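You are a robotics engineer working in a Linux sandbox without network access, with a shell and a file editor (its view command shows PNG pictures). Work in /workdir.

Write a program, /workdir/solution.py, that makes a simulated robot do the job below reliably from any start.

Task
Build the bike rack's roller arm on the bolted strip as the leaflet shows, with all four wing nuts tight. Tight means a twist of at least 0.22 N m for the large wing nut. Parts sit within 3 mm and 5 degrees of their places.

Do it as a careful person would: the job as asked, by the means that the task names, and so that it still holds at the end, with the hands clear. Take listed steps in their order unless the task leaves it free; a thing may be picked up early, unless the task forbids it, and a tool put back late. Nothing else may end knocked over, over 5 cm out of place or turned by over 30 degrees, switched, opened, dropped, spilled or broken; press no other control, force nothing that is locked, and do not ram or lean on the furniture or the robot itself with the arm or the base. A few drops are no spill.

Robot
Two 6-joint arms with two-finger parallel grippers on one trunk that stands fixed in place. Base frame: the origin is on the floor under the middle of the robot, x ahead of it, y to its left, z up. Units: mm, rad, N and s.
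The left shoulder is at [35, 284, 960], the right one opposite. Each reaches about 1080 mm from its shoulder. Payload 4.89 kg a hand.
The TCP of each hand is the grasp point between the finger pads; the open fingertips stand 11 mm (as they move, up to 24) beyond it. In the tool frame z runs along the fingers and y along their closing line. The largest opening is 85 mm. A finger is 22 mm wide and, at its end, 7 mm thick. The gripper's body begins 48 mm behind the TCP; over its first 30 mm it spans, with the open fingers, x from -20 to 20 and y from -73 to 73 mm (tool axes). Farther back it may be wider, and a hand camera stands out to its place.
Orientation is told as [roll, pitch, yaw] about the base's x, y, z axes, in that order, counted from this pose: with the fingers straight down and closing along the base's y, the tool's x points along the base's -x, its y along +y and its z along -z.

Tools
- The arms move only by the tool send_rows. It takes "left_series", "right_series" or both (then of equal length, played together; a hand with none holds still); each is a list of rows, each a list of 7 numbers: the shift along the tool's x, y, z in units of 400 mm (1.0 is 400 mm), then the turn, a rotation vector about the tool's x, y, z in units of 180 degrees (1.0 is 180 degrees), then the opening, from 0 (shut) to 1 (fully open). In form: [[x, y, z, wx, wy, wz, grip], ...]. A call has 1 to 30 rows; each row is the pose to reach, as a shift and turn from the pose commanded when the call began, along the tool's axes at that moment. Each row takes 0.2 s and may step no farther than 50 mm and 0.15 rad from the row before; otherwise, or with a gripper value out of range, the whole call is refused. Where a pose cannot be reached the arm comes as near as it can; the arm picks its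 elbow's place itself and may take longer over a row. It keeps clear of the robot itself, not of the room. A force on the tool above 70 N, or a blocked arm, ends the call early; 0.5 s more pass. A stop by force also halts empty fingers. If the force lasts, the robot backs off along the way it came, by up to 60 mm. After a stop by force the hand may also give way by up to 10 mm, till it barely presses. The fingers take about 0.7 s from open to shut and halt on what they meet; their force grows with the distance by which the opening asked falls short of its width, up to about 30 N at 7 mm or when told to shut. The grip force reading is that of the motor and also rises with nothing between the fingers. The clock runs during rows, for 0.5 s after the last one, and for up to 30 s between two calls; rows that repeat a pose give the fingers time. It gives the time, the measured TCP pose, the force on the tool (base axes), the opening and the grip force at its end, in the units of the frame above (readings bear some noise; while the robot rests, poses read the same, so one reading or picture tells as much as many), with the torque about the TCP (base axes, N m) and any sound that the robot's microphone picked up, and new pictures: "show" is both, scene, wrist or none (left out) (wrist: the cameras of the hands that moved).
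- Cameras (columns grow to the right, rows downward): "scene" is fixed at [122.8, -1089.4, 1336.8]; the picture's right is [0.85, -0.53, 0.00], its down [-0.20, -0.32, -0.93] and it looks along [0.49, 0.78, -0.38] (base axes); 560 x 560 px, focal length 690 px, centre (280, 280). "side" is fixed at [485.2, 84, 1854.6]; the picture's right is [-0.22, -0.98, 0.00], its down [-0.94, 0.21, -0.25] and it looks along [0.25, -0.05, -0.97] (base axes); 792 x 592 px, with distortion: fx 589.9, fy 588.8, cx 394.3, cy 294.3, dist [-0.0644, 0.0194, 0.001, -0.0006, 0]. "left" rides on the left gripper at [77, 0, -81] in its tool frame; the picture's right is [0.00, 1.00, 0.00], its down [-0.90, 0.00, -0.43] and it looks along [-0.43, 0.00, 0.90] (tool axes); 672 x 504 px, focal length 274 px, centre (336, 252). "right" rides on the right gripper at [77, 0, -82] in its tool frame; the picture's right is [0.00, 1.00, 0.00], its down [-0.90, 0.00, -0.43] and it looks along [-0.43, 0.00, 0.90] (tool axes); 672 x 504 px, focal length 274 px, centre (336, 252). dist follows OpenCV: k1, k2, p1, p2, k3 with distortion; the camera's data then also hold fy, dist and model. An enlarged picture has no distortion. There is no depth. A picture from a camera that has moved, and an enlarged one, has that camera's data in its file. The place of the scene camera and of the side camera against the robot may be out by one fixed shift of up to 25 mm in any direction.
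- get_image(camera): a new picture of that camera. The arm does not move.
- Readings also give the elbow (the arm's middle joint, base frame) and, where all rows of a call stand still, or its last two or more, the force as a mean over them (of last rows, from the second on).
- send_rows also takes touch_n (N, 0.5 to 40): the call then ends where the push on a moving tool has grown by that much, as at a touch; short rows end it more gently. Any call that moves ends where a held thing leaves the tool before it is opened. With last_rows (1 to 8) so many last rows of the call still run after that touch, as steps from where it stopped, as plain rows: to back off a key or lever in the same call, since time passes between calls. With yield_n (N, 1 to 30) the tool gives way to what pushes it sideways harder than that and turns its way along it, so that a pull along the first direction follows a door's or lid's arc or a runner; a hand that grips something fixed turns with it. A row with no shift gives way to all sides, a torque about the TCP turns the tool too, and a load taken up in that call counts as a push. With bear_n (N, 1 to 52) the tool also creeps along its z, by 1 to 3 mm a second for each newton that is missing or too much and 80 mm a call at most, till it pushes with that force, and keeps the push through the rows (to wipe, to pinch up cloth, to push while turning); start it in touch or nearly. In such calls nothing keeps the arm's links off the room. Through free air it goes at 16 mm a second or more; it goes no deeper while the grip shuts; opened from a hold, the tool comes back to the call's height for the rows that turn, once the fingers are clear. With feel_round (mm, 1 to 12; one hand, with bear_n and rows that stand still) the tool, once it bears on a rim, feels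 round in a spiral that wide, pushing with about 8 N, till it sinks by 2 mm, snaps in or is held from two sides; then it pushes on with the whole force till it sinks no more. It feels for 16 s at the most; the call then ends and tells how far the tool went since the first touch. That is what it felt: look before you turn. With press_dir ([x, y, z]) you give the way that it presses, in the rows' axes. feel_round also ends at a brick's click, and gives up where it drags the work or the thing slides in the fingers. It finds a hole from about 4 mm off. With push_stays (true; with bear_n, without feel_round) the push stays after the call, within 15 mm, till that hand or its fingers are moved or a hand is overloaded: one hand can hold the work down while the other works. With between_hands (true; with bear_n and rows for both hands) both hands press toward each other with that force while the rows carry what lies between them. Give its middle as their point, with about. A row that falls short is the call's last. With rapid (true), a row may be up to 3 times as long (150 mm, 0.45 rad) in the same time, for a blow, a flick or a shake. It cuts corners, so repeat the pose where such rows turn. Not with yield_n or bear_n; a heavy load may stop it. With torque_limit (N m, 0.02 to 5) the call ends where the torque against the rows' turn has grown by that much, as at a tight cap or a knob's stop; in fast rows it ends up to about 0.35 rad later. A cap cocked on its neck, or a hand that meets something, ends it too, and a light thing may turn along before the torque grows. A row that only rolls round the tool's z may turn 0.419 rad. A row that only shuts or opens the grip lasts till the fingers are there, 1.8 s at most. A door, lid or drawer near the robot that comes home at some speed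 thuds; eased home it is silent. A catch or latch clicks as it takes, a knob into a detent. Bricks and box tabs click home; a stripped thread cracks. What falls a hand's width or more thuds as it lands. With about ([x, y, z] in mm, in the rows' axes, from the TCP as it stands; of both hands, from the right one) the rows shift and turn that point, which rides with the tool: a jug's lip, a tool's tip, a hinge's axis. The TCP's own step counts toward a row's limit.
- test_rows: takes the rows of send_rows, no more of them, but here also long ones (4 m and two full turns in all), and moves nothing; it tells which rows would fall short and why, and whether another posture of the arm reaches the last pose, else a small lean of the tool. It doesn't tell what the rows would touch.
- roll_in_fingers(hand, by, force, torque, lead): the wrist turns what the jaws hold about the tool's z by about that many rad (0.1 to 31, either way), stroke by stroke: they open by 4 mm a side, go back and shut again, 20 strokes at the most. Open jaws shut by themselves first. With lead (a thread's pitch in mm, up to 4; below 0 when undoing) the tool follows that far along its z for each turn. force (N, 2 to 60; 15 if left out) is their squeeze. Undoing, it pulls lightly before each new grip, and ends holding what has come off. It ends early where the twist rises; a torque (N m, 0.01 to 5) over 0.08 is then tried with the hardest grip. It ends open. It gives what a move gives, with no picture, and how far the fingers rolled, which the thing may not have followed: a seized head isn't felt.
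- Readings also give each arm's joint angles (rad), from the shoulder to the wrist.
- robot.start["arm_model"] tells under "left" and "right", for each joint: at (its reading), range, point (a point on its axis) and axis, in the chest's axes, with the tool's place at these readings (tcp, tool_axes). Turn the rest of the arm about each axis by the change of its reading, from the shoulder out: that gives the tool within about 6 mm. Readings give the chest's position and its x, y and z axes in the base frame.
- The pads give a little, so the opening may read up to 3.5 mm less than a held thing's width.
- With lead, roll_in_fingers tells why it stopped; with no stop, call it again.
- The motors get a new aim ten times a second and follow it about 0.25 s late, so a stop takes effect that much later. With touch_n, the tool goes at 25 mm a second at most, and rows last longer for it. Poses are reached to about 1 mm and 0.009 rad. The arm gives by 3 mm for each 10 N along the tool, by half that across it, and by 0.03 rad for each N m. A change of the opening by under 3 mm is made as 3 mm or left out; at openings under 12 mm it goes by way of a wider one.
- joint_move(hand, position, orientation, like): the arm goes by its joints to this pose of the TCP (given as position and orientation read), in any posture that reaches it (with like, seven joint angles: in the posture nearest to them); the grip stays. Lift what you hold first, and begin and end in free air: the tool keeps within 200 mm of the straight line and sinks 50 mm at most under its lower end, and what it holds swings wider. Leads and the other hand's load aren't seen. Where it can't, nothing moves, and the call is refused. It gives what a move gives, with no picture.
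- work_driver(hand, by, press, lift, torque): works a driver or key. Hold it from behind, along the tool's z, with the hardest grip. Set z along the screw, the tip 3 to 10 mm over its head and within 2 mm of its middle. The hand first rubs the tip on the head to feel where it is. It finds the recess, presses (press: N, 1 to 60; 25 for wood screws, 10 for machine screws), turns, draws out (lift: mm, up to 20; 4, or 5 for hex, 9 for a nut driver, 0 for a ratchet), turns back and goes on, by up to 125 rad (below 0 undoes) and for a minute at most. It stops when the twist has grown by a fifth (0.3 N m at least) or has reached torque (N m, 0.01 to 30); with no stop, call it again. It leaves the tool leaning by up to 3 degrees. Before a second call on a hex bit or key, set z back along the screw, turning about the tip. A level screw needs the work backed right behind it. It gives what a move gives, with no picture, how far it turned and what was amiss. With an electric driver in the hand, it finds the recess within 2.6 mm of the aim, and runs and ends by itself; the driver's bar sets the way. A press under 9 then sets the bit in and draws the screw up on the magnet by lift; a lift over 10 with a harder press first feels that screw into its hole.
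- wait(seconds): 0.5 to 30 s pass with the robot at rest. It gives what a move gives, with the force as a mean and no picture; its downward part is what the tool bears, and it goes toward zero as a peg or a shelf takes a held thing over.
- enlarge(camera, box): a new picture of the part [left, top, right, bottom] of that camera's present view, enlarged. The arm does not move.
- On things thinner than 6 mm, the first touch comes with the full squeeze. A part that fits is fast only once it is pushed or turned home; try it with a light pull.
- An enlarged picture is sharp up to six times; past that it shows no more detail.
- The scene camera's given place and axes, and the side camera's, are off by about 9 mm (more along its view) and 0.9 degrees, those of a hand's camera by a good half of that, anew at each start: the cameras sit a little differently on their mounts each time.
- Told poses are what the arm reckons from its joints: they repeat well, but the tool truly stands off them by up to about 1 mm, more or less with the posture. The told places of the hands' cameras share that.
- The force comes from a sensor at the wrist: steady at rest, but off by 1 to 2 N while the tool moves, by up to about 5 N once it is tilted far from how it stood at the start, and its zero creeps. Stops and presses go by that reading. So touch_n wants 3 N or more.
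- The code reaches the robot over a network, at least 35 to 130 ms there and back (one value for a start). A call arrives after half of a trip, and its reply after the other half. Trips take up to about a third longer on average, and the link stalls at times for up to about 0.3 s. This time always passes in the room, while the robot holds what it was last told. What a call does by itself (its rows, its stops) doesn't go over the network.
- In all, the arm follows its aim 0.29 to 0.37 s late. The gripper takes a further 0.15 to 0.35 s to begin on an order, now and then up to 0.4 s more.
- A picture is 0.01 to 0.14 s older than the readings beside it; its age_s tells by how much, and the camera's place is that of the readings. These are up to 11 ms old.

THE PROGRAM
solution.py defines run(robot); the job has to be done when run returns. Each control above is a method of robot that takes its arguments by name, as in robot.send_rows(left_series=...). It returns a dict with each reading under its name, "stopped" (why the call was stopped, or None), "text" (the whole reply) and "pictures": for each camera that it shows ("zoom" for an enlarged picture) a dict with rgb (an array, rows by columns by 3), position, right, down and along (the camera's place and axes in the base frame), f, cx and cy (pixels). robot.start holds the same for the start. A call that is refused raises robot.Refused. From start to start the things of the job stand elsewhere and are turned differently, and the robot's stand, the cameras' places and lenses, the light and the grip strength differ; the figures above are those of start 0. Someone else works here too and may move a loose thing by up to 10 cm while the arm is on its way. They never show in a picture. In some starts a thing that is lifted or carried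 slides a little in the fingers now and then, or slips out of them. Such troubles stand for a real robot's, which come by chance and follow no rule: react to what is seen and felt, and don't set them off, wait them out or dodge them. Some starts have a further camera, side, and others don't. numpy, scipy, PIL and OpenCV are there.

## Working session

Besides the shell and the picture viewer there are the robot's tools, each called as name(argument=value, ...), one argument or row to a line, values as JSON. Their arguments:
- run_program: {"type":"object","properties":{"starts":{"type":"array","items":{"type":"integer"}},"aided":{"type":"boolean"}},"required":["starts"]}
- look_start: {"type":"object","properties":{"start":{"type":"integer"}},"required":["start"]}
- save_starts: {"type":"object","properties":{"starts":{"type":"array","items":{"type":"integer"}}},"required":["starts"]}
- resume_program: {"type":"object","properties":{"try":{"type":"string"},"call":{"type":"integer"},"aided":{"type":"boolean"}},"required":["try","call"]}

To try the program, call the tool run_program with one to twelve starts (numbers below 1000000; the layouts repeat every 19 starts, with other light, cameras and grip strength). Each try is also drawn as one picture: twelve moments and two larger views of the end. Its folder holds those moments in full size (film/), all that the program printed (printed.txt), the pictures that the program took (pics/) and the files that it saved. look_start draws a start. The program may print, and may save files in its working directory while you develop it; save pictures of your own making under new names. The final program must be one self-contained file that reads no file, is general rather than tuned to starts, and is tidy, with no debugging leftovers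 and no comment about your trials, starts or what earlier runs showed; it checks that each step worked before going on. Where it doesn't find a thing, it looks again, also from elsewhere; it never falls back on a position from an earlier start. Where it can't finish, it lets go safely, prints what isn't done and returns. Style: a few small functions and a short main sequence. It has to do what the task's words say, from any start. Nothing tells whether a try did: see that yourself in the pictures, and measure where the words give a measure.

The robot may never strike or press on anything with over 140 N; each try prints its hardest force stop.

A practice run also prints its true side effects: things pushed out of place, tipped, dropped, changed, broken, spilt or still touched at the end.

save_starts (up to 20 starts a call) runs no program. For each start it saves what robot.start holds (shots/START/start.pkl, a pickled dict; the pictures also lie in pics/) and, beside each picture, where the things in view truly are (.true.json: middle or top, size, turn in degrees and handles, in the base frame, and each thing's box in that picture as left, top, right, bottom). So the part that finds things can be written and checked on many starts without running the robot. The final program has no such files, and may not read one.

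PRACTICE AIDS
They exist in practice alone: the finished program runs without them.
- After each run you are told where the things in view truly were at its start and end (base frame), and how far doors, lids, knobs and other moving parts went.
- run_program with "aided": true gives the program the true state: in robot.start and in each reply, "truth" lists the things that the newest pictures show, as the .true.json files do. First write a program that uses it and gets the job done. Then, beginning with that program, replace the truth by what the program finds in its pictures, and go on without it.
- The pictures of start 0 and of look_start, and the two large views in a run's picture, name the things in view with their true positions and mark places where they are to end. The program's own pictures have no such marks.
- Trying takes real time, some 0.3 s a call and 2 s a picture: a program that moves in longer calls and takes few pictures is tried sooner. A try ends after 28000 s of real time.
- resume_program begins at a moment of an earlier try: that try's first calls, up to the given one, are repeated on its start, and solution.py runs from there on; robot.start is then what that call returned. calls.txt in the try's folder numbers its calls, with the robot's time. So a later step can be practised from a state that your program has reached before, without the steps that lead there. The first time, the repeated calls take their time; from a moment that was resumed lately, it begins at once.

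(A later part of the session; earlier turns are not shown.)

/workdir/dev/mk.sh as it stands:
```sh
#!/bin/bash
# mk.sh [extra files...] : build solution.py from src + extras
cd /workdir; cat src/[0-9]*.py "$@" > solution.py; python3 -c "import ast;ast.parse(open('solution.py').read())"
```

```bash
cd /workdir && cat src/7_plan.py
```

```text
# ---------------------------------------------------------------- choosing grasps

BLOCKED = np.inf
CLEARANCE = 0.5  # of the fingertips over the mat

ENDWISE = [np.c_[-way * Y, way * Z, -X] for way in (1, -1)]  # axes of a tool that shuts along a part's hole
WING_SPAN, WING_TIPS = 39.8, [[(x, y, z) for x in (-2, 2) for z in (14, 19.5)] for y in (19.7, -19.7)]


@dataclass(eq=False)
class Grasp:
    T: np.ndarray        # the tool's pose in the part's frame
    contact: np.ndarray  # the point between the pads, in the part's frame
    width: float
    cost: float = 0.0
    mounts: bool = True  # whether the part can go onto its bolt in this grasp
    lands: bool = False  # whether a fingertip must touch down to reach the part
    play: float = 14.0   # by how much the fingers open wider than the part, where there is room


@dataclass
class Plan:
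    """How an arm takes a part, and whether it goes to its seat or is first set down in one of the goal poses."""
    cost: float = BLOCKED
    part: Part = None
    arm: Arm = None
    grasp: Grasp = None
    tool: np.ndarray = None
    opening: float = FULL_OPENING
    goals: np.ndarray = None


def cheapest(plans):
    return min(plans, key=lambda plan: plan.cost, default=Plan())


def grasp_of(width, contact, depth, lean, azimuth=0, **more):
    """A grasp that leans about its closing line, with the pads' lowest corner depth below the contact."""
    sin, cos = abs(np.sin(np.radians(lean))), np.cos(np.radians(lean))
    aside = min(abs(lean) / 25, 1) * max(0, 11 - depth)
    on_pad = [-np.sign(lean) * aside, 0, fingertip(width) - (depth - (11 - aside) * sin) / cos]
    R = turn(Z, azimuth) @ turn(Y, lean) @ DOWN
    return Grasp(pose(contact - R @ on_pad, R), np.array(contact, float), width, **more)


def pinch_of(width, contact, R, past, cost):
    """A grasp that serves only to move a part; the fingertips reach so far past the contact."""
    return Grasp(pose(contact - (fingertip(width) - past) * R[:, 2], R), np.array(contact, float), width, cost, False)


def fallen_grasps(width, height):
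    """Grasps for a round part that is on its side or leans: across its middle, or by its two faces."""
    return ([pinch_of(width, height / 2 * Z, turn(Y, lean) @ DOWN, 6, 20) for lean in (-90, -75, -60, 60, 75, 90)]
            + [pinch_of(height, (width / 2 - 6, 0, height / 2), R, 6, 50) for R in ENDWISE])


def board_grasps(kind):
    """Grasps across a board near its middle; and, for one that has fallen, by its two faces or across a prong."""
    width, x, ys = dict(fork=(40.3, -1.3, [0]), cover=(38, 0, [0, 25, 50]))[kind]
    rims = dict(fork=[(11, 0, 0), (-10, 58, 90), (-77, 45, 180)], cover=[(11, 0, 0), (11, 70, 0)])[kind]
    return ([grasp_of(width, (x, y, 7.5), depth, lean, azimuth, cost=cost + 1.2 * y)
             for y in ys for depth, cost in ((12, 0), (6, 30))
             for lean in (0, -8, 8, -16, 16, -24, 24, -32, 32, -42, 42) for azimuth in (90, -90)]
            + [pinch_of(BOARD, (*rim, 7.5), turn(Z, azimuth + lean) @ R, 8, 20 + 0.4 * abs(rim[1]))
               for *rim, azimuth in rims for lean in (0, -25, 25, -50, 50) for R in ENDWISE]
            + [grasp_of(34.2, (-55, 45.6, 7.5), 6, lean, azimuth, cost=40, mounts=False)
               for lean in (0, -20, 20) for azimuth in (0, 180) if kind == "fork"])


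@lru_cache(None)
def grasps(kind):
    leans = (0, -15, 15, -30, 30, -45, 45)
    if kind in BOARDS:
        return board_grasps(kind)
    if kind == "nut":
        return ([grasp_of(16.5, 8 * Z, 4.5, lean, 90, mounts=not lean) for lean in leans[:5]]
                + [pinch_of(11.7, turn(Z, roll) @ (5.8, -roll / 3, 5.85), turn(Z, roll) @ R, past, cost + abs(roll))
                   for R in ENDWISE for roll in (0, -18.5, 18.5) for past, cost in ((2.5, 10), (1.4, 50))])
    if kind == "washer":
        return ([grasp_of(24, 1.5 * Z, 4.5, lean) for lean in leans[:5]]
                + [grasp_of(24, 2.2 * Z, 1.4, lean, cost=40, lands=True, play=7) for lean in leans[:5]]
                + fallen_grasps(24, 3))
    width, height, level, depth = dict(flange=(50, 8, 5.6, 4), roller=(34.5, 60, 45, 15), spacer=(37, 31, 24, 9))[kind]
    return [grasp_of(width, level * Z, depth, lean) for lean in leans] + fallen_grasps(width, height)


def by_wings(part, relief, way, lean, aside, lag):
    """A grasp of a nut's wing tips that reaches as low as it can and follows their slope to within lag."""
    (x, y, z), contact = way * part.T[:3, 1], 16.8 * Z
    slope = np.degrees(np.arcsin(np.clip(z, -1, 1)))
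    roll = np.clip(slope - np.clip(slope, -lag, lag), -40, 40)
    tool = pose(apply(part.T, contact), turn(Z, np.degrees(np.arctan2(-x, y))) @ turn(X, roll))
    tool = tool @ grasp_of(WING_SPAN, 0 * Z, 10, lean).T @ pose(aside * X)
    lacking = max(0, CLEARANCE - relief.headroom(apply(tool, hand_points(WING_SPAN + 10, WING_SPAN))))
    tool = tool @ pose(lacking / tool[2, 2] * Z)
    on_pads = apply(inv(tool) @ part.T, WING_TIPS)
    overlap = np.minimum(fingertip(WING_SPAN) - on_pads[..., 2], 11 - abs(on_pads[..., 0])).max(1).min()
    shallow = max(0, 4 - overlap)
    cost = 3 * shallow ** 2 + 10 * max(0, abs(slope - roll) - 4) + 0.06 * lean ** 2 + abs(aside)
    holds = overlap > 0 and abs(slope - roll) < 14
    return Grasp(inv(part.T) @ tool, contact, WING_SPAN, cost if holds else BLOCKED, False, lacking * shallow > 0)


def wing_grasps(part, relief):
    return [min((by_wings(part, relief, way, lean, aside, lag) for aside in (0, -4, 4, -8, 8) for lag in (4, 8, 13)),
                key=lambda grasp: grasp.cost) for lean in (0, -12, 12, -24, 24) for way in (1, -1) if part.kind == "nut"]


def strain(arm, tools, rise, twist=0.0):
    """What speaks against each of the tool's poses, from which it must be able to rise so far."""
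    spare = np.minimum(arm.spare_reach(tools), arm.spare_reach(shifted(tools, rise * Z)))
    turned, tilt = arm.twist(tools), np.degrees(np.arccos(np.clip(-tools[:, 2, 2], -1, 1)))
    cost = (0.25 * tilt + 0.008 * tilt ** 2 + 0.05 * abs(turned - twist) + 0.6 * (12 - spare).clip(0)
            + 0.05 * (-100 * tools[:, 2, 0]).clip(0) ** 1.5)  # a low camera sees badly
    far = tools[:, 1, 3] * np.sign(arm.shoulder[1]) < -330
    return np.where((spare < 0) | (abs(turned) > TWIST_LIMIT - 4) | (tilt > 75) | far, BLOCKED, cost)


def doubts(part, tools):
    """What speaks against each of the tool's poses because one like it has missed the part."""
    return sum(100 * (abs(tools[:, :3, 1] @ T[:3, 1]) > 0.9) * (tools[:, :3, 2] @ T[:3, 2] > 0.85) for T in part.misses)


def best_pose(arm, grasp, tools, costs, relief, short=1.5, per_mm=10.0):
    """The cheapest of the tool's poses with room for the hand, which may stop up to short above the pose."""
    best = Plan()
    for i in np.argsort(costs):
        if costs[i] + grasp.cost >= best.cost:
            break
        for play, margin, extra in ((14, 6, 0), (10, 2, 15), (6, 0, 70)):
            opening = min(grasp.width + min(play, grasp.play), FULL_OPENING)
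            lacking = max(0, CLEARANCE - arm.headroom(relief, tools[i], opening, grasp.width, margin))
            cost = costs[i] + grasp.cost + extra + per_mm * lacking
            if lacking <= short and cost < best.cost:
                best = Plan(cost, None, arm, grasp, shifted(tools[i], lacking * Z), opening)
    return best


def way_up(tool):
    """The steepest direction along the pads' faces."""
    return unit(Z - tool[2, 1] * tool[:3, 1])


def fouls(part, grasp, tool):
    """Whether the hand would run into the part itself on its way down to the tool's pose."""
    hand = apply(tool, hand_points(round(grasp.width) + 8, round(grasp.width) + 8))
    return any(solid.hides(hand, tool[:3, 3] + 1e4 * way_up(tool), 0).any() for solid in part.shape.at(part.T))


def best_pick(arm, grasp, part, relief):
    """The pads may meet the part a little askew."""
    askew = (0, 3, 6, 10, 14) if part.kind in BOARDS else (0, 7, 12) if tilt_of(part.T) > 3 else (0,)
    angles, alike = np.unique([askew, np.negative(askew)]), symmetries(part.kind)
    across = unit(np.cross(grasp.T[:3, 1], Z)) if grasp.mounts else grasp.T[:3, 0]
    rolled = np.array([pose(grasp.contact) @ spin(across, a) @ pose(-grasp.contact) @ grasp.T for a in angles])
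    tools = (part.T @ alike[:, None] @ rolled).reshape(-1, 4, 4)
    costs = strain(arm, tools, 20) + doubts(part, tools) + np.tile(2 * abs(angles), len(alike))
    if part.kind == "fork" and tilt_of(part.T) > 10:
        costs[[cost < BLOCKED and fouls(part, grasp, tool) for cost, tool in zip(costs, tools)]] = BLOCKED
    return best_pose(arm, grasp, tools, costs, relief, 1.5 if grasp.mounts else 0.6)


def all_picks(bench, part, relief):
    plans = [best_pick(arm, grasp, part, relief) for arm in bench.arms for grasp in grasps(part.kind)]
    for grasp, arm in itertools.product(wing_grasps(part, relief), bench.arms):
        tools = (part.T @ grasp.T)[None]
        plans.append(best_pose(arm, grasp, tools, strain(arm, tools, 20) + doubts(part, tools), relief, 0.6))
    return sorted((plan for plan in plans if plan.cost < BLOCKED), key=lambda plan: plan.cost)


def best_place(arm, grasp, held, goals, relief, short=7):
    """Where the tool sets a part down in one of the goal poses, or lets it go up to short above."""
    tools = goals @ inv(held)
    return best_pose(arm, grasp, tools, strain(arm, tools, 15), relief, short, 8)


def best_mount(bench, arm, grasp, held, seat, relief):
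    """Where the tool lets go of a part on its bolts. A round part may lean a little, if the reach demands it."""
    nut, goal, height = seat.kind == "nut", bench.strip @ seat.T, BOLT_TOP - seat.T[2, 3]
    upright = goal @ (turns(24) if nut else symmetries(seat.kind)) @ inv(held)
    for lean in [0] if seat.kind in BOARDS else range(5 if nut else 3):
        tools = arm.leaned_in(upright, goal[:3, 3], lean)
        costs = strain(arm, tools, height + 4, 160 * nut) + 25 * lean
        costs[nut & (arm.twist(tools) < 140)] = BLOCKED
        plan = best_pose(arm, grasp, tools, costs, relief, max(height - 7, 0), 0.4)
        if plan.tool is not None:
            break
    return plan


@lru_cache(None)
def turns(n):
    return np.array([spin(Z, 360 * k / n) for k in range(n)])


def cramped(relief, spots):
    """What speaks against each of these spots on the mat as a place for a part that is to be taken again."""
    x, y, _ = apply(inv(relief.frame), spots).T
    inside = (MAT_X[0] + 30 < x) & (x < MAT_X[1] - 25) & (abs(y) < MAT_Y[1] - 50)
    tests = ((32, 1), (44, 1), (44, 14), (60, 14), (90, 40))  # how far around, and from what height on, things count
    crowded = sum(11 * (relief.headroom(spots[:, None], far) < -height) for far, height in tests)
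    return np.where(inside, crowded + 0.5 * (85 - np.minimum(x - MAT_X[0], MAT_Y[1] - abs(y))).clip(0), BLOCKED)


def free_spots(bench, part, near):
    """Places on the mat that will stay free, each with its cost; the roomy ones and those near a point come first."""
    relief = bench.relief(part, finished=True)
    spots = apply(bench.frame, [(x, y, 0) for x in range(MAT_X[0] + 35, MAT_X[1] - 30, 22)
                                for y in range(MAT_Y[0] + 60, MAT_Y[1] - 55, 25)])
    spots = spots[relief.headroom(spots[:, None], 32) > -1]
    costs, chosen = 0.1 * norm(spots - near, axis=1) + cramped(relief, spots), []
    for i in np.argsort(costs):
        if len(chosen) < 8 and all(norm(spots[i] - other) > 60 for other, _ in chosen):
            chosen.append((spots[i], costs[i]))
    return chosen


@lru_cache(None)
def resting_turns(kind):
    """Sets of attitudes to set a part down in, the best first.

    It may be let go at a slant, from which it rights itself; or else on its side, or about to fall on it."""
    if kind == "nut":
        wings_to_robot = [spin(Z, 180 + a) for a in range(-60, 61, 20)]
        return [[S @ spin(Y, tilt) @ flip for tilt in tilts for S in headings for flip in symmetries("nut")]
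                for tilts, headings in (((0, 24), turns(24)), ((90,), wings_to_robot), ((120,), wings_to_robot))]
    slants = dict(spacer=(30, 90), roller=(12, 90)).get(kind, (25, 45))
    return [turns(24)] + [[S @ spin(axis, tilt) for axis in [Y] + [X] * (kind == "fork") for tilt in (slant, -slant)
                           for S in turns(24)] for slant in slants]


def resting_at(shape, attitude, spot):
    return shifted(attitude, spot - apply(attitude, shape.centre) * [1, 1, 0] - apply(attitude, shape.points)[:, 2].min() * Z)


def resting_goals(bench, part, near, attitudes_there):
    """For each place with room, the poses of a part in these attitudes there, and the cost of the place.

    A board's own supports come first."""
    shape, relief, level = part.shape, bench.relief(part), pose(R=bench.frame[:3, :3])
    supports = [(apply(bench.frame, p + shape.centre * [1, 1, 0]), 0) for kind, p in RESTS[:2] if kind == part.kind]
    for spot, cost in supports + free_spots(bench, part, near):
        goals = np.array([resting_at(shape, level @ T, spot) for T in attitudes_there])
        roomy = relief.headroom(apply(goals, shape.points), 24 * (part.kind in BOARDS)) > -1
        if roomy.any():
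            yield goals[roomy], cost


def plan_direct(bench, part, seat, relief):
    """The best way to take a part straight to its seat."""
    plans = []
    for arm, grasp in itertools.product(bench.arms, grasps(part.kind)):
        mount = best_mount(bench, arm, grasp, inv(grasp.T), seat, relief) if grasp.mounts else Plan()
        if mount.cost < cheapest(plans).cost:
            plans.append(best_pick(arm, grasp, part, relief))
            plans[-1].cost, plans[-1].part = plans[-1].cost + mount.cost, part
    return cheapest(plans)


def plan_relay(bench, part, seat, relief):
    """The best way to set a part down elsewhere, so that it gets nearer to going onto its seat."""
    near = (part.centre + 2 * apply(bench.strip, seat.T[:3, 3] if seat else np.zeros(3))) / 3
    picks, best = all_picks(bench, part, relief), Plan()
    for rank, attitudes_there in enumerate(resting_turns(part.kind) if picks else ()):
        for goals, extra in resting_goals(bench, part, near, attitudes_there):
            extra += 50 + rank * (170 + 150 * part.moves)
            if seat and rank == 0:
                extra += plan_direct(bench, Part(part.kind, goals[0]), seat, relief).cost
            for pick in itertools.takewhile(lambda pick: pick.cost + extra < best.cost, picks):
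                cost = pick.cost + extra + best_place(pick.arm, pick.grasp, inv(pick.grasp.T), goals, relief).cost
                best = cheapest([best, replace(pick, cost=cost, part=part, goals=goals)])
    return best


def plan_shove(bench, part):
    """The best way to push a part out into the open with shut fingers; its goal is the tool's last pose."""
    foot, top = part.points[:, 2].min(), part.points[:, 2].max()
    relief, low = bench.relief(part), bench.relief(part, under=top + 2)
    leans = [np.eye(4)] + [spin([*axis, 0], lean) for lean in (9, 22, 38) for axis in ring(1, 8)]
    tools = np.array([lean @ S @ pose(fingertip(0) * Z, DOWN) for lean in leans for S in turns(12)])
    tools[:, 2, 3] += foot + 1.2 - apply(tools, hand_points(0, 0))[..., 2].min(1)
    below, best = np.r_[part.centre[:2], 0], Plan()
    for way, length in itertools.product(np.c_[ring(1, 20), np.zeros(20)], (45, 85, 130, 190)):
        steps = np.linspace(0, length, max(9, length // 14))[:, None] * way
        extra = 0.1 * length + 3 * cramped(relief, below + steps[-1:] + bench.frame[2, 3] * Z)[0]
        if extra >= best.cost or low.headroom(np.vstack(part.points + steps[2:, None]), -4) < -1.5:
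            continue
        starts = shifted(tools, below + (((part.points - below) @ way).min() - 17) * way)
        for arm in bench.arms:
            costs = np.maximum(strain(arm, starts, 20), strain(arm, shifted(starts, steps[-1]), 20))
            costs += extra + doubts(part, starts)
            for i in itertools.takewhile(lambda i: costs[i] < best.cost, np.argsort(costs)):
                if all(arm.headroom(relief, shifted(starts[i], step), 0, 0, 2) > 0 for step in steps):
                    best = Plan(costs[i], part, arm, None, starts[i], 0, shifted(starts[i], steps[-1]))
    return best


def plan_among(bench, parts, seat):
    """The best next move toward filling a seat with one of these parts; the nearer ones are preferred."""
    best, parts = Plan(), sorted(parts, key=lambda part: norm(part.centre - apply(bench.strip, seat.centre)))
    for planner, good_enough in ((plan_direct, 90), (plan_relay, BLOCKED)):
        for nearer, part in enumerate(parts):
            plan = planner(bench, part, seat, bench.relief(part))
            plan.cost += 6 * nearer + 20 * len(part.misses) + 20 * part.moves + 600 * max(0, SURE - part.share)
            best = cheapest([best, plan])
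        if best.cost < good_enough:
            return best
    return cheapest(plan_shove(bench, part) for part in parts if part.kind not in BOARDS and part.share > SURE)


def plan_for(bench, seat):
    """The best next move toward filling a seat. A part that lies on the roller arm, or in its way, comes first."""
    parts = [part for part in bench.loose if part.kind == seat.kind]
    strays = [part for part in parts if len(part.misses) < 4 and part.share > SURE
              and bench.relief(part, True).headroom(part.points * [1, 1, 0] + bench.frame[2, 3] * Z) < -40]
    plan = plan_among(bench, strays, seat)
    return plan if plan.part else plan_among(bench, parts, seat)


def plan_clearing(bench):
    """A move for a part that the growing roller arm would shut in; it has no part if there is none."""
    for part in bench.loose:
        x, y, _ = apply(inv(bench.frame), part.centre)
        near = part.kind in ("spacer", "nut") and abs(x + 20) < 110 and abs(y) < 300
        if near and part.share > SURE and len(part.misses) + part.moves < 2:
            now, later = (cheapest(all_picks(bench, part, bench.relief(part, finished))) for finished in (False, True))
            if later.cost > min(now.cost + 25, 100) and (plan := plan_relay(bench, part, None, bench.relief(part))).part:
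                return plan
    return Plan()
```

```bash
cd /workdir && cat src/8_handle.py
```

```text
# ---------------------------------------------------------------- getting about and looking round

CRUISE, HOVER = 145.0, 68.0  # the least heights of the empty hand over the mat: to cross it, to look at a part
VIEWPOINTS = [(-25, 245), (-25, -245), (130, 90), (130, -90), (60, 450), (60, -450), (-170, 150), (-170, -150)]


def lowest(arm, T, opening):
    """The height of the lowest point of hand and load."""
    return apply(T, np.vstack([hand_points(round(opening), round(opening)), arm.carried()]))[:, 2].min()


def raised(arm, T, height, opening):
    return shifted(T, max(0, height - lowest(arm, T, opening)) * Z)


def room_at(arm, relief, T, margin=8):
    room = arm.headroom(relief, T, FULL_OPENING, arm.width, margin)
    return min(room, relief.headroom(apply(T, arm.carried()), margin)) if arm.load else room


def carrying_height(bench):
    """Just over the loose parts, so that a load that slips does not fall far."""
    return 10 + max([bench.frame[2, 3] + 25] + [part.points[:, 2].max() for part in bench.loose])


def low_way(bench, arm, relief, target):
    """The two ends of the first stretch toward a target, as far as a load can stay low; else no poses."""
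    height = carrying_height(bench)
    up = arm.drawn_in(raised(arm, arm.T, height, arm.width))
    over = arm.drawn_in(shifted(target, (height - lowest(arm, target, arm.width)) * Z))
    way = list(itertools.takewhile(lambda T: room_at(arm, relief, T, 24) > 6, arm.between(up, over, 20)))
    return [up, way[-1]] if way else []


def travel(bench, arm, target, opening=None):
    """Rise, cross over whatever stands in between, and come down at the target."""
    for other in bench.arms:
        if other is not arm and norm((other.T - other.home)[:3, 3]) > 20:
            travel(bench, other, other.home)
    relief = bench.relief()
    way = [arm.T] + (low_way(bench, arm, relief, target) if arm.load else [])
    least, margin = (carrying_height(bench), 16) if arm.load else (bench.frame[2, 3] + CRUISE, 8)
    for height in np.arange(least, bench.frame[2, 3] + CRUISE + 200, 25):
        up, over = (arm.drawn_in(raised(arm, T, height, arm.width)) for T in (way[-1], target))
        if min(room_at(arm, relief, T, margin) for T in arm.between(up, over, 30)) > 6:
            break
    if opening is not None:
        arm.move(up)
        arm.asked = opening
    arm.move(*way[1:], up, over, target)


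def overlook(bench, arm, spot):
    """A wide view from high over a spot of the mat."""
    x, y, _ = apply(inv(bench.frame), spot)
    above = apply(bench.frame, [min(x, MAT_X[1]), min(y, MAT_Y[1]), 380])
    travel(bench, arm, arm.drawn_in(pose(above, DOWN)))
    return arm.look_wide()


def find_bench(left, right):
    """Find the strip from above, and make the two arms agree on where it is."""
    right.move(right.home)
    for x, y in ((700, 0), (620, 160), (620, -120), (780, 80)):
        left.move(left.drawn_in(pose([x, y, 1110], turn(Y, -8) @ DOWN)))
        rough, match = rough_bench(left.view(left.enlarge((0, 0), left.lens.size)))
        if match < 0.6:
            continue
        views = [overlook(Bench(rough, [left, right]), arm, apply(rough, [*spot, 0]))
                 for arm, spot in zip((left, right), VIEWPOINTS)]
        (frame, share), (other, other_share) = (exact_bench(view, rough) for view in views)
        if min(share, other_share) > SURE:
            bench, shift = Bench(frame, [left, right]), (frame - other)[:3, 3]
            right.shift, right.T, views[1].T = shift, shifted(right.T, shift), shifted(views[1].T, shift)
            for view in views:
                take_stock(bench, view)
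            return bench
    raise Mishap("the bolted strip was not found")


def survey(bench, kind, spots):
    """Look down from over the spots, then from further places for as long as a part of the kind is missing."""
    further = apply(bench.frame, np.c_[VIEWPOINTS, np.zeros(len(VIEWPOINTS))])
    further = sorted(further, key=lambda spot: norm(spot - spots[0])) if spots else further
    for spot in itertools.chain(spots, itertools.takewhile(lambda _: bench.lacks(kind), further)):
        arm = max(bench.arms, key=lambda arm: (spot[1] + 40) * arm.shoulder[1])
        view = overlook(bench, arm, spot)
        take_stock(bench, view)
        if bench.lacks(kind) and (part := search_odd_places(bench, view, kind)):
            bench.note(part)
            take_stock(bench, view)


# ---------------------------------------------------------------- taking and setting down

def nearest_alike(kind, T, to):
    """Of the moves that leave a part looking the same, the one that brings T nearest to a pose."""
    alike = symmetries(kind)
    return alike[np.einsum("kij,ij->k", (T @ alike)[:, :3, :3], to[:3, :3]).argmax()]


def locate(bench, arm, part, radius, least=SEEN):
    """Look closely at a loose part and bring its pose up to date."""
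    view = arm.look(part.points, radius + 6)
    before, (part.T, part.share) = part.T, refit(bench, part, view, radius)
    if part.share < SURE and radius > 10:
        anyhow = identify(bench, view.behind(bench.things(part)), apply(before, part.shape.centre), [part.kind], True)
        if anyhow and anyhow.share > part.share + 0.08:
            part.T = anyhow.T
            part.T, part.share = refit(bench, part, view, 2)
    part.T = part.T @ nearest_alike(part.kind, part.T, before)
    if part.share < least or bench.on_seat(part):
        part.T, part.share = before, min(part.share, least)
        bench.phantoms.append(part.centre)
        raise Mishap(f"the {part.kind} is not where it was")
    if part.share > SURE:
        bench.note(part)


def in_sight(bench, arm, part, T):
    """Whether other parts would leave the camera a view of this one from a pose of the tool."""
    return arm.lens.behind(bench.things(part), T @ arm.eye).screened(part.points).mean() < 0.3


def lookout(bench, arm, part, hover):
    """The hover pose, or else one nearby from which the part can be seen."""
    relief = bench.relief()
    others = (arm.drawn_in(raised(arm, pose(part.centre) @ spin(Z, a) @ pose(R=DOWN), part.centre[2] + height, 60))
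              for height in (HOVER, CRUISE) for a in (0, 45, -45, 90, -90, 135, -135, 180))
    others = (T for T in others if abs(arm.twist(T)) < TWIST_LIMIT and room_at(arm, relief, T) > 6)
    return next((T for T in itertools.chain([hover], others) if in_sight(bench, arm, part, T)), hover)


def reaim(bench, plan, before, within):
    """The tool's pose for a part that was planned at another pose; None if that calls for a new plan."""
    part, was = plan.part, apply(before, plan.part.shape.centre)
    shift, yaw = part.centre - was, rotvec(part.T[:3, :3] @ before[:3, :3].T) * Z
    tool = pose(was + shift * [1, 1, part.kind != "nut"], turn(yaw)) @ pose(-was) @ plan.tool
    lacking = max(0, CLEARANCE - plan.arm.headroom(bench.relief(part), tool, plan.opening, plan.grasp.width, 0))
    near = norm(shift) < within and norm(yaw) < 0.2 and angle_between(part.T, before) < (12 if within > 4 else 25)
    return shifted(tool, lacking * Z) if near and lacking < 2 and plan.arm.spare_reach(tool) > -3 else None


def squeezed(part, held, grasp):
    """A part's pose in the tool's frame, turned as in the grasp, once the pads have squared and centred it."""
    held = held @ nearest_alike(part.kind, held, inv(grasp.T))
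    contact, line = apply(held, grasp.contact), (held @ grasp.T)[:3, 1]
    return pose(contact * [1, 0, 1], swing(line, Y)) @ pose(-contact) @ held


def draw_out(bench, arm):
    """Draw the held part out from under any other part, which it would take along as it rises."""
    relief = Relief(bench.frame, bench.things())
    poses = [shifted(arm.T, [*p, 15]) for far in (0, 8, 16, 26, 38) for p in ring(far, 16)]
    free = next((T for T in poses if relief.headroom(apply(T, arm.carried()), 2) > 0), poses[0])
    if free is not poses[0]:
        arm.feel((free, 3), touch=10)


def pick(bench, plan):
    """Take a part as planned. Gives False, with the hand empty, if a closer look calls for a new plan."""
    arm, part, planned = plan.arm, plan.part, plan.part.T
    height = max(bench.frame[2, 3] + HOVER, part.points[:, 2].max() + 15)
    hover = arm.drawn_in(raised(arm, plan.tool, height, plan.opening))
    outlook = lookout(bench, arm, part, hover)
    travel(bench, arm, outlook, plan.opening)
    locate(bench, arm, part, 26)
    tool = reaim(bench, plan, planned, 6)
    if tool is None:
        return False
    if outlook is not hover:
        travel(bench, arm, hover)
    back = way_up(tool)
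    above = arm.drawn_in(raised(arm, shifted(tool, 20 * back), height - 6, plan.opening))
    touched = arm.feel((above, 5), (shifted(tool, 20 * back), 5), (shifted(tool, 4 * back), 5), (tool, 1.5))
    if touched and (arm.T - tool)[2, 3] > 3.5:
        arm.move(shifted(arm.T, 10 * back))
        raise Mishap(f"something is in the way of the {part.kind}")
    floor, planned, plan.tool = arm.T[2, 3] + 1 if touched else -np.inf, part.T, tool
    if in_sight(bench, arm, part, arm.T):
        locate(bench, arm, part, 7, 0.7 * SEEN)
    tool = reaim(bench, plan, planned, 4)
    if tool is None:
        return False
    arm.settle(shifted(tool, max(0, floor - tool[2, 3]) * Z), 0.6 if part.kind == "nut" else 1.2)
    if plan.grasp.lands and not arm.feel((shifted(tool, -4 * Z), 0.7), touch=4) and (tool - arm.T)[2, 3] > 3.3:
        arm.move(tool)
    arm.grasp = plan.grasp
    arm.take(part)
    arm.held = squeezed(part, inv(arm.T) @ part.T, plan.grasp)
    bench.loose.remove(part)
    draw_out(bench, arm)
    return True


def check_hold(bench, arm, view):
    """Fit the held part's pose in the hand anew; gives whether it has stayed about as it was."""
    shape, before, axes = arm.load.shape, arm.T @ arm.held, arm.T[:3, :3]
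    twist = 10 * (arm.load.kind == "nut" and arm.grasp.mounts)  # a nut that is held by its boss may turn about it
    T, share = max((fit(shape, before @ spin(Z, a), view, [1.5, 0.4, 0.5, 0.7, 2, 0.7 + twist / 3], axes, 0.3)
                    for a in {0, twist, -twist}), key=lambda entry: entry[1])
    contact = pose(apply(arm.T, [0, 0, fingertip(arm.width) - 6]))
    slid = [shifted(contact @ spin(axes[:, 1], a) @ inv(contact) @ T, -drop * Z)
            for a in range(-24, 25, 8) for drop in (0, 3, 6, 10)]
    other, its_share = best_fit(shape, slid, view, 6, [3, 0.5, 2, 1.5, 8, 2], 4, axes=axes, least=0.3)
    if its_share > max(1.15 * share, SEEN):
        T, share = other, its_share
    if share > 0.7 * SEEN:
        arm.held = inv(arm.T) @ T
    return norm(apply(arm.T @ arm.held, shape.points) - apply(before, shape.points), axis=1).max() < 4


def set_down(bench, arm, goals, short=7):
    """Set the held part down on the mat in one of the goal poses, and see how it lies."""
    part, relief, height = arm.load, bench.relief(), carrying_height(bench)
    place = best_place(arm, arm.grasp, arm.held, goals, relief, short)
    if place.tool is None:
        raise Mishap(f"there is no room for the {part.kind}")
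    travel(bench, arm, arm.drawn_in(raised(arm, place.tool, height, arm.width)))
    check_hold(bench, arm, arm.look(apply(arm.T, arm.carried()), 12))
    goal = goals[np.argmin([angle_between(T, place.tool @ arm.held) for T in goals])]
    tool = best_place(arm, arm.grasp, arm.held, goal[None], relief, short).tool
    if tool is None:
        tool = shifted(place.tool, max(0, -relief.headroom(apply(place.tool, arm.carried()))) * Z)
    above = arm.drawn_in(raised(arm, tool, height - 6, arm.width))
    arm.feel((above, 5), (shifted(tool, 4 * Z), 5), (shifted(tool, -4 * Z), 1.2), touch=5)
    if (arm.T - tool)[2, 3] > 8 and part.share:
        bench.clutter.append(prism(ring(25, 12), 0, 60).at(pose(goal[:3, 3])))
        raise Mishap(f"something is in the way of the {part.kind}")
    resting = rests_near(Part(part.kind, arm.T @ arm.held))[0]
    part.T, part.moves = bench.ground().rested(part.shape, resting, resting[:3, 3] + 1e4 * Z), part.moves + 1
    bench.loose.append(part)
    arm.let_go(place.opening)
    clear = shifted(arm.T, 20 * way_up(arm.T))
    arm.move(arm.drawn_in(clear), arm.drawn_in(raised(arm, clear, bench.frame[2, 3] + HOVER, arm.width)))
    if in_sight(bench, arm, part, arm.T):
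        locate(bench, arm, part, 20)


def shove(bench, plan):
    """Push a part out into the open with shut fingers, and see where it has got to."""
    arm, part = plan.arm, plan.part
    travel(bench, arm, arm.drawn_in(raised(arm, plan.tool, part.points[:, 2].max() + HOVER, 0)), plan.opening)
    arm.feel((shifted(plan.tool, 6 * Z), 5), (shifted(plan.tool, -3 * Z), 1), touch=4)
    rise = max((arm.T - plan.tool)[2, 3] + 0.6, -0.8) * Z
    if rise[2] > 4 or arm.feel((shifted(plan.tool, rise), 2), (shifted(plan.goals, rise), 5), touch=7):
        raise Mishap(f"the {part.kind} could not be pushed far")
    survey(bench, part.kind, [arm.T[:3, 3]])


def put_aside(bench, arm):
    """Set the held part down where it lay at first, or else at any free place."""
    part, relief = Part(arm.load.kind, arm.T @ arm.held), bench.relief()
    choices = [goals for attitudes_there in resting_turns(part.kind) + [turns(24) @ pose(R=part.T[:3, :3])]
               for goals, _ in resting_goals(bench, part, part.centre, attitudes_there)]
    for short, goals in itertools.product((7, 25), choices):
        if best_place(arm, arm.grasp, arm.held, goals, relief, short).tool is not None:
            return set_down(bench, arm, goals, short)
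    raise Mishap(f"there is no room for the {part.kind}")


# ---------------------------------------------------------------- putting parts on the bolts

NUDGES = [(0, 0)] + [r * np.array(d) for r in (0.9, 1.8) for d in ((1, 0), (-1, 0), (0, 1), (0, -1))] + [(0, 0)]


def bolts_of(seat):
    return dict(fork=INNER, cover=BOLT_Y).get(seat.kind, (seat.T[1, 3],))


def standoff(bench, arm, seat, entry, relief, rank):
    """A pose near the entry from which the camera sees both the held part and the tips of its bolts."""
    tips = apply(bench.strip, [(*p, z) for y in bolts_of(seat) for p in ring(5.5, 8, (0, y)) for z in (BOLT_TOP, BOLT_TOP - 9)])

    def cost(T):
        hidden = arm.sight(T).behind(arm.load.shape.at(T @ arm.held)).screened(tips).mean()
        unfit = arm.spare_reach(T) < 0 or room_at(arm, relief, T) < 2
        return norm((T - entry)[:2, 3]) + 200 * hidden + 300 * unfit

    shifts = [np.zeros(2)] + [p for radius in (10, 20, 30, 42, 56) for p in ring(radius, 12)]
    return arm.drawn_in(sorted((shifted(entry, [*p, 18]) for p in shifts), key=cost)[2 * rank])


def find_bolts(bench, arm, seat, view):
    """Fit the strip, which is loose in its cleats, to the tips of the seat's bolts."""
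    ys, T, slack = bolts_of(seat), bench.strip, 3.0
    view = view.behind(arm.load.shape.at(arm.T @ arm.held))
    if seat.kind in ("washer", "nut"):  # the bare bolt mirrors the cover, so that its edges are faint
        T, slack = best_fit(bolt_in_cover(ys[0], seat.kind == "nut"), [T], view, 7, [3, 3, 0.3, 0, 0, 0.5], least=0.3)[0], 0.5
    T, share = best_fit(bolt_tips(ys), [T], view.behind(bench.things()), 2.4 * slack,
                        [slack, slack, 0.3, 0, 0, 1.5 * (len(ys) > 1)], least=0.3)
    if share > SEEN:
        bench.strip = T
    return share > SEEN


def align(bench, arm, seat):
    """Bring the held part just over its bolts. Gives the plan to mount it, and the tool's pose as it enters."""
    for attempt in range(4):
        relief = bench.relief()
        plan = best_mount(bench, arm, arm.grasp, arm.held, seat, relief)
        if plan.tool is None:
            break
        goal, middle = inv(bench.strip) @ plan.tool @ arm.held, arm.load.shape.centre
        depth = BOLT_TOP + middle[2] - apply(goal, middle)[2]
        outlook = standoff(bench, arm, seat, shifted(plan.tool, depth * Z), relief, attempt)
        if min(room_at(arm, relief, T) for T in arm.between(arm.T, outlook, 10)) > 2 and angle_between(arm.T, outlook) < 10:
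            arm.move(outlook)
        else:
            travel(bench, arm, outlook)
        tips = apply(bench.strip, [(0, y, z) for y in bolts_of(seat) for z in (BOLT_TOP, BOLT_TOP - 20)])
        view = arm.look(np.vstack([apply(arm.T, arm.carried()), tips]), 12)
        if check_hold(bench, arm, view) & find_bolts(bench, arm, seat, view):
            plan.tool = bench.strip @ goal @ inv(arm.held)
            entry = shifted(plan.tool, depth * Z)
            arm.move(shifted(entry, 10 * Z), shifted(entry, 3 * Z))
            arm.settle(shifted(entry, 3 * Z), 0.4)
            return plan, entry
    raise Mishap(f"the {seat.kind} could not be lined up with its bolt")


def lower(arm, target):
    """Lower the held part to the target, nudging it sideways wherever it catches. Gives whether it got there."""
    for nudge in NUDGES:
        height = (arm.T - target)[2, 3]
        legs = ((height + 1, 2), (max(height - 7, 2), 1.5), (2, 3.5), (-1, 1.5))
        arm.feel(*((shifted(target, [*nudge, z]), step) for z, step in legs))
        if (arm.T - target)[2, 3] < 3:
            return True
    return False


def jiggle(arm):
    """Nudge a part to either side with the fingers ajar, so that no end of it stays on the shoulder of a bolt."""
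    arm.let_go(arm.grasp.width + 4)
    arm.follow([arm.T @ pose(y * Y) for y in (2, 3.5, 3.5, 0, -2, -3.5, -3.5, 0)], touch_n=15)


def seen_on_bolt(bench, arm, seat, gaps):
    """Look for a part at these heights over its seat. Gives how high it is on its bolts, or None."""
    poses = [shifted(bench.strip @ seat.T, gap * Z) for gap in gaps]
    view = arm.look(np.vstack(apply(np.array(poses), seat.shape.points)), 10).behind(bench.things() + bench.bolts())
    yaws = dict(spacer=(0, 15, 30)).get(seat.kind, (0,))
    slack = [1, 1, 0.7, 0.5, 0.5, 8 if len(yaws) > 1 else 0.5]
    T, share = max((best_fit(seat.shape, [T @ spin(Z, a) for a in yaws], view, 3, slack, least=0.25) for T in poses),
                   key=lambda entry: entry[1])
    holes = apply(inv(bench.strip) @ T, [(0, y - seat.T[1, 3], 0) for y in bolts_of(seat)])
    return holes[:, 2].max() - seat.T[2, 3] if share > 0.8 * SEEN else None


def gap_to_seat(bench, arm, seat):
    """How far over its seat the part that was let go has come to rest."""
    for rise in (0, 25, 25):
        if rise:
            arm.feel((arm.drawn_in(shifted(arm.T, rise * Z)), 5), touch=15)
        for gaps in ([0], np.arange(4, BOLT_TOP - seat.T[2, 3], 2)):
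            if (gap := seen_on_bolt(bench, arm, seat, gaps)) is not None:
                return gap
    raise Mishap(f"the {seat.kind} is not on its bolt")


def mount(bench, arm, seat):
    """Thread the held part on its bolts, lower it as far as the hand can go, and let it sink to its seat."""
    part, (plan, entry) = arm.load, align(bench, arm, seat)
    for _ in range(4):
        with suppress(Slip):
            if not lower(arm, plan.tool) and (entry - arm.T)[2, 3] < 7:
                arm.feel((shifted(entry, 15 * Z), 4), touch=15)
                plan, entry = align(bench, arm, seat)
                continue
        if seat.kind == "cover":
            jiggle(arm)
        arm.let_go(plan.opening)
        gap = gap_to_seat(bench, arm, seat)
        if gap < 3:
            return
        arm.feel((shifted(entry, (seat.T[2, 3] + gap - BOLT_TOP) * Z), 3))
        arm.take(part)
    raise Mishap(f"the {seat.kind} does not go down its bolt")
```

```bash
cd /workdir && cat src/8_nuts.py src/9_main.py; cat dev/dbg.py
```

```text
# ---------------------------------------------------------------- the wing nuts

TIGHT = 0.7             # N m at the wrist: enough for the thread's friction, and for the stack to settle
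TURNING_OPENING = 48.0  # lets the wings pass


def roll(arm, degrees, step, **options):
    """Turn about the tool's axis, or about the held nut's, and follow the thread."""
    angles = np.linspace(0, degrees, int(np.ceil(abs(degrees) / step)) + 1)[1:]
    centre = arm.held[:3, 3] if arm.load else np.zeros(3)
    return arm.send([[*(centre - turn(Z, a) @ centre + PITCH * a / 360 * Z), 0, 0, np.radians(a), arm.asked]
                     for a in angles], **options)


def stroke_left(arm):
    return arm.twist(arm.T) + TWIST_LIMIT - 10


def start_thread(bench, arm, seat):
    """Set the held nut on its bolt and turn it till the thread draws it down."""
    for _ in range(3):
        entry = align(bench, arm, seat)[1]
        if tilt_of(arm.held) > 3.5:
            raise Mishap("the nut sits askew in the fingers")
        arm.feel((shifted(entry, -5 * Z), 1.2), touch=5)
        top, stroke = arm.T[2, 3], stroke_left(arm)
        if entry[2, 3] - top > 0.8:
            roll(arm, stroke, 21, bear_n=5)
            if top - arm.T[2, 3] > 0.5:
                return
            roll(arm, -stroke, 21, bear_n=2)
        arm.feel((shifted(arm.T, 15 * Z), 3), touch=15)
    raise Mishap("the nut does not take the thread")


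def regrip(arm):
    """Take the nut on the bolt, first going back by half a turn if the wrist is at its end."""
    if stroke_left(arm) < 10:
        arm.asked, back = 0.0, [[0, 0, 0, 0, 0, -angle] for angle in np.linspace(0, np.pi, 9)]
        arm.send([[*row, TURNING_OPENING] for row in back] + [[*back[-1], arm.asked]])
    elif arm.asked:
        arm.grip(0)
    if not 13.5 < arm.width < 24:
        arm.grip(TURNING_OPENING)
        raise Mishap("the nut is not on its bolt")


def tighten(arm, zero):
    """Turn the nut by small steps. Gives whether it got tight."""
    for _ in range(40):
        regrip(arm)
        roll(arm, np.clip(20 * (TIGHT - arm.moment[2] + zero), 3, 8), 4)
        if arm.moment[2] - zero > TIGHT:
            return True
    return False


def run_down(arm):
    """Turn a started nut stroke by stroke till it meets its washer, and tighten it."""
    zero = arm.moment[2]
    for _ in range(22):
        regrip(arm)
        if roll(arm, stroke_left(arm), 22.5, torque_limit=0.1) and tighten(arm, zero):
            break
    arm.grip(TURNING_OPENING)


def screw_on(bench, arm, seat):
    start_thread(bench, arm, seat)
    foot = apply(bench.strip, [0, seat.T[1, 3], BOLT_TOP - NUT_ENTRY - 1.5 * PITCH])
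    nut = pose(foot, levelled(arm.T @ arm.held)[:3, :3])
    tools = [arm.leaned_in(nut @ arm.grasp.T, apply(nut, arm.grasp.contact), lean) for lean in range(5)]
    arm.let_go(TURNING_OPENING)
    arm.settle(next((T for T in tools if arm.spare_reach(T) > 0), tools[-1]), 0.5)
    run_down(arm)
    bench.screwed.append((arm, arm.T))


def try_nut(bench, arm, tool):
    """Go back to a nut that was screwed on and take up any slack. Gives whether it is tight."""
    for _ in range(2):
        with suppress(Mishap):
            travel(bench, arm, shifted(tool, 30 * Z), TURNING_OPENING)
            arm.feel((tool, 4))
            tight = tighten(arm, arm.moment[2])
            arm.grip(TURNING_OPENING)
            if tight:
                return True
    return False


# ---------------------------------------------------------------- the job

def empty_hands(bench):
    for arm, _ in itertools.product(bench.arms, range(3)):
        with suppress(Mishap):
            if arm.load:
                put_aside(bench, arm)


def carry_out(bench, plan, seat):
    """Make one planned move. Gives whether it filled the seat."""
    if plan.grasp is None:
        shove(bench, plan)
        return False
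    if not pick(bench, plan):
        return False
    if plan.goals is not None:
        set_down(bench, plan.arm, plan.goals)
        return False
    (screw_on if seat.kind == "nut" else mount)(bench, plan.arm, seat)
    return True


def fell_into_place(bench, seat):
    """Whether a part that slipped has come to rest on the seat; it then counts as loose no longer."""
    for part in bench.loose:
        if part.kind == seat.kind and norm(part.centre - apply(bench.strip, seat.centre)) < 2.5 and tilt_of(part.T) < 4:
            bench.loose.remove(part)
            return True
    return False


def fill(bench, seat):
    """Put a part on a seat, first clearing away what it would shut in. After a mishap, look round and go on."""
    troubles = 0
    for _ in range(30):
        if fell_into_place(bench, seat):
            return
        plan = plan_clearing(bench)
        plan = plan if plan.part else plan_for(bench, seat)
        try:
            if not plan.part:
                raise Mishap(f"no {seat.kind} can be taken")
            if carry_out(bench, plan, seat):
                return
        except Mishap as trouble:
            print(f"Trying again: {trouble}.")
            troubles += 1 if plan.part else 3
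            if plan.part:
                plan.part.misses.append(plan.tool)
            empty_hands(bench)
            if troubles > 9 or any(arm.load for arm in bench.arms):
                break
            suspects = [plan.part] if plan.part else [part for part in bench.loose if part.kind == seat.kind]
            with suppress(Mishap):
                survey(bench, (plan.part or seat).kind, [part.centre for part in suspects])
    raise Mishap(f"no {seat.kind} could be put on")


def clear_hands(bench):
    empty_hands(bench)
    for arm in sorted(bench.arms, key=lambda arm: -norm((arm.T - arm.home)[:3, 3])):
        with suppress(Mishap):
            travel(bench, arm, arm.home)


def run(robot):
    try:
        bench = find_bench(Arm(robot, "left"), Arm(robot, "right"))
    except Mishap as trouble:
        print(f"Nothing is built: {trouble}.")
        return
    try:
        for seat in SEATS:
            fill(bench, seat)
            bench.mounted.append(seat)
        slack = sum(not try_nut(bench, arm, tool) for arm, tool in bench.screwed)
        print(f"Not done: {slack} wing nuts are not tight." if slack else "The roller arm is built and its wing nuts are tight.")
    except Mishap as trouble:
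        missing = ", ".join(seat.kind for seat in SEATS[len(bench.mounted):])
        print(f"Not done: {trouble}. Still to do: {missing or 'checking the wing nuts'}.")
    clear_hands(bench)


# ================= development logging (not part of the final program)
import pickle, time, traceback, os
np.set_printoptions(precision=1, suppress=True, linewidth=250)
class Spy:
    def __init__(s, robot, n=0):
        s._r, s.n, s.clock, s.start, s.Refused, s.last = robot, n, 0, robot.start, robot.Refused, robot.start
    def __getattr__(s, name):
        f = getattr(s._r, name)
        def call(**kw):
            try: r = f(**kw)
            except Exception as e:
                log('REFUSED', name, str(e)[:300]); raise
            if s.clock > CAP: raise KeyboardInterrupt('time cap')
            s.n += 1; s.clock = r.get('clock', s.clock); s.last = r
            t = r.get('text', '')
            for line in t.split('\n'):
                if 'sound' in line.lower() or 'heard' in line.lower() or 'thud' in line or 'crack' in line: log('SOUND', line[:200])
            return r
        return call
SPY = None; BENCH = None; CAP = 2700
def log(*a):
    with open('log.txt', 'a') as f: f.write(f'{SPY.n:4d} {SPY.clock:6.1f} ' + ' '.join(f'{x:.2f}' if isinstance(x, (float, np.floating)) else str(x) for x in a) + '\n')
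def state(b):
    return dict(call=SPY.n, frame=b.frame, strip=b.strip, loose=[(p.kind, p.T, p.share, p.moves, p.misses) for p in b.loose], mounted=len(b.mounted), phantoms=b.phantoms, screwed=[(a.side, T) for a, T in b.screwed],
                clutter=[(c.corners, c.normals) for c in b.clutter],
                arms=[{k: v for k, v in vars(a).items() if k not in ('robot', 'lens', 'load', 'grasp')} |
                      dict(_lens=(a.lens.f, a.lens.centre, a.lens.size), _load=a.load and a.load.kind,
                           _grasp=a.grasp and (a.grasp.T, a.grasp.contact, a.grasp.width)) for a in b.arms])
def restore(st, robot):
    arms = []
    for d in st['arms']:
        a = Arm.__new__(Arm); vars(a).update(d); a.robot = robot; f, c, size = d['_lens']
        a.lens = View(dict(rgb=np.zeros((size[1], size[0], 3), np.uint8), f=f, cx=c[0] + .5, cy=c[1] + .5), a.told_eye)
        a.load = d['_load'] and Part(d['_load'], np.eye(4)); a.grasp = d['_grasp'] and Grasp(*d['_grasp']); arms.append(a)
    b = Bench(st['frame'], arms); b.strip = st['strip']; b.loose = [Part(*p[:4], p[4] or []) for p in st['loose']]; b.screwed = [(arms[s == 'right'], T) for s, T in st.get('screwed', [])]; b.mounted = SEATS[:st['mounted']]; b.phantoms = list(st.get('phantoms', []))
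    b.clutter = [Solid(*c) for c in st['clutter']]
    return b
def dump(tag, b, **more):
    with open('states.pkl', 'ab') as f: pickle.dump(dict(state(b), tag=tag, **more), f)
def wrap(name):
    def deco(w):
        f = globals()[name]; globals()[name] = lambda *a, **k: w(f, *a, **k)
    return deco
def wrapm(name):
    def deco(w):
        f = getattr(Arm, name); setattr(Arm, name, lambda *a, **k: w(f, *a, **k))
    return deco
def dpose(A, B, c):
    return f'd{apply(B, c) - apply(A, c)} a{np.degrees(rotvec(B[:3, :3] @ A[:3, :3].T))}'
LAST = {}
@wrapm('view')
def _(f, arm, picture):
    v = f(arm, picture); LAST['view'] = v; return v
@wrap('best_fit')
def _(f, *a, **k):
    r = f(*a, **k); LAST['fit'] = r; return r
@wrap('fit')
def _(f, *a, **k):
    r = f(*a, **k); LAST.setdefault('fits', []).append(r); return r
@wrapm('send')
def _(f, arm, rows, **k):
    r = f(arm, rows, **k)
    if r and 'touch_n' not in k and 'torque_limit' not in k: log('STOP', r[:200], arm.force)
    return r
@wrapm('feel')
def _(f, arm, *legs, **k):
    r = f(arm, *legs, **k); log('   feel', 'touch' if r else 'free', 'left', (arm.T - legs[-1][0])[:3, 3], 'F', arm.force, '' if not r or 'as much as was asked' in r else r[:150]); return r
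@wrapm('settle')
def _(f, arm, T, within):
    n = SPY.n; f(arm, T, within); log('   settle', SPY.n - n, (arm.T - T)[:3, 3], angle_between(arm.T, T))
@wrap('take_stock')
def _(f, b, view):
    dump('stock', b, view=view.T); t = time.process_time(); f(b, view)
    log('stock %.1fs' % (time.process_time() - t), 'lacks', [k for k in SHAPE if b.lacks(k)], 'clutter', len(b.clutter), ' '.join(f'{p.kind[:2]}{p.share:.2f}' + (f'/{tilt_of(p.T):.0f}' if 3 < tilt_of(p.T) < 87 else '') for p in b.loose))
@wrap('search_odd_places')
def _(f, b, view, kind):
    dump('odd', b, view=view.T); t = time.process_time(); p = f(b, view, kind)
    log('odd %.1fs' % (time.process_time() - t), kind, *['%.2f %s t%.0f' % (p.share, apply(inv(b.frame), p.centre).round(), tilt_of(p.T))] if p else []); return p
@wrap('locate')
def _(f, b, arm, part, radius, *a):
    T = part.T
    try: f(b, arm, part, radius, *a)
    finally:
        log('  locate', part.kind, radius, part.share, dpose(T, part.T, part.shape.centre), 'at', apply(inv(b.frame), part.centre), 'r%.0f e%.0f' % tuple(np.degrees(np.arcsin(part.T[2, 1:3].clip(-1, 1)))))
        dump('locate', b, view=LAST['view'].T, index=b.loose.index(part), before=T, radius=radius, side=arm.side)
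@wrap('check_hold')
def _(f, b, arm, view):
    H = arm.held; LAST['fits'] = []; r = f(b, arm, view)
    log('  hold', r, 'tight', LAST['fits'][0][1], 'broad', LAST['fit'][1], dpose(H, arm.held, arm.load.shape.centre), 'w', arm.width)
    dump('hold', b, view=view.T, before=H, side=arm.side); return r
@wrap('find_bolts')
def _(f, b, arm, seat, view):
    S = b.strip; r = f(b, arm, seat, view)
    log('  bolts', LAST['fit'][1], dpose(S, b.strip, [0, seat.T[1, 3], BOLT_TOP]), 'total', dpose(b.frame, b.strip, [0, seat.T[1, 3], BOLT_TOP]))
    dump('bolts', b, view=view.T, before=S, side=arm.side); return r
@wrap('seen_on_bolt')
def _(f, b, arm, seat, gaps):
    r = f(b, arm, seat, gaps); T, s = LAST['fit']
    log('  seated', 'None' if r is None else '%.1f' % r, s, dpose(b.strip @ seat.T, T, seat.shape.centre)); dump('seated', b, view=LAST['view'].T, found=T, side=arm.side); return r
@wrap('pick')
def _(f, b, plan):
    k = plan.part.kind
    log('pick', k, plan.arm.side, 'cost %.0f tilt %.0f twist %.0f open %.0f' % (plan.cost, tilt_of(plan.tool), plan.arm.twist(plan.tool), plan.opening), 'grasp', grasps(k).index(plan.grasp) if plan.grasp in grasps(k) else 'pinch%.0f%s' % (plan.grasp.width, 'L' * int(plan.grasp.lands)), 'relay' if plan.goals is not None else '')
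    r = f(b, plan); log('  picked', r, 'w', plan.arm.width, 'of', plan.grasp.width); return r
@wrapm('grip')
def _(f, arm, opening):
    f(arm, opening)
    if opening == 0: log('   shut', arm.width, 'F', arm.force)
@wrap('shove')
def _(f, b, plan):
    log('PRINT SHOVE', plan.part.kind, apply(inv(b.frame), plan.part.centre).round(), (plan.goals - plan.tool)[:2, 3].round(), plan.arm.side, 'tilt %.0f' % tilt_of(plan.tool)); f(b, plan)
@wrap('fell_into_place')
def _(f, b, seat):
    r = f(b, seat)
    if r: log('PRINT FELL INTO PLACE')
    return r
@wrap('set_down')
def _(f, b, arm, *a):
    log('set_down'); f(b, arm, *a)
@wrap('fill')
def _(f, b, seat):
    global BENCH; BENCH = b
    log('=== seat', SEATS.index(seat), seat.kind, seat.T[1:3, 3], 'cpu %.0f' % time.process_time(), time.strftime('%H:%M:%S')); dump('fill', b); f(b, seat)
_print = print
def print(*a):
    log('PRINT', *a); _print(*a)
_run = run
def run(robot):
    global SPY; SPY = Spy(robot); log('cwd', os.getcwd(), time.strftime('%H:%M:%S'))
    try: _run(SPY)
    except (Exception, KeyboardInterrupt):
        log(traceback.format_exc()); _print('CRASH')
    log('END')
def states(folder):
    out = []
    with open(folder + '/states.pkl', 'rb') as f:
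        while True:
            try: out.append(pickle.load(f))
            except EOFError: return out
@wrap('roll')
def _(f, arm, degrees, step, **k):
    r = f(arm, degrees, step, **k); log('   roll %.0f' % degrees, 'STOPPED' if r else '-', 'tw %.1f' % arm.twist(arm.T), apply(inv(BENCH.strip), arm.T[:3, 3]), 'F', arm.force, 'M', arm.moment[2], 'w', arm.width); return r
@wrap('tighten')
def _(f, arm, zero):
    t, n = arm.twist(arm.T), SPY.n; r = f(arm, zero); log('  tighten', r, 'by %.1f' % (t - arm.twist(arm.T)), 'calls', SPY.n - n, 'M', arm.moment[2], 'zero', zero); return r
@wrap('try_nut')
def _(f, b, arm, tool):
    log('=== seat 20 try', apply(inv(b.strip), tool[:3, 3])); dump('try', b); return f(b, arm, tool)
@wrap('start_thread')
def _(f, b, arm, seat):
    try: f(b, arm, seat)
    finally: log('  started', 'held', arm.held[:3, 3], 'tilt', tilt_of(arm.held))
```

```bash
cd /workdir && cp -r src src_028 && bash dev/mk.sh dev/dbg.py && python3 -c "import solution"
```

```text
(no output)
```

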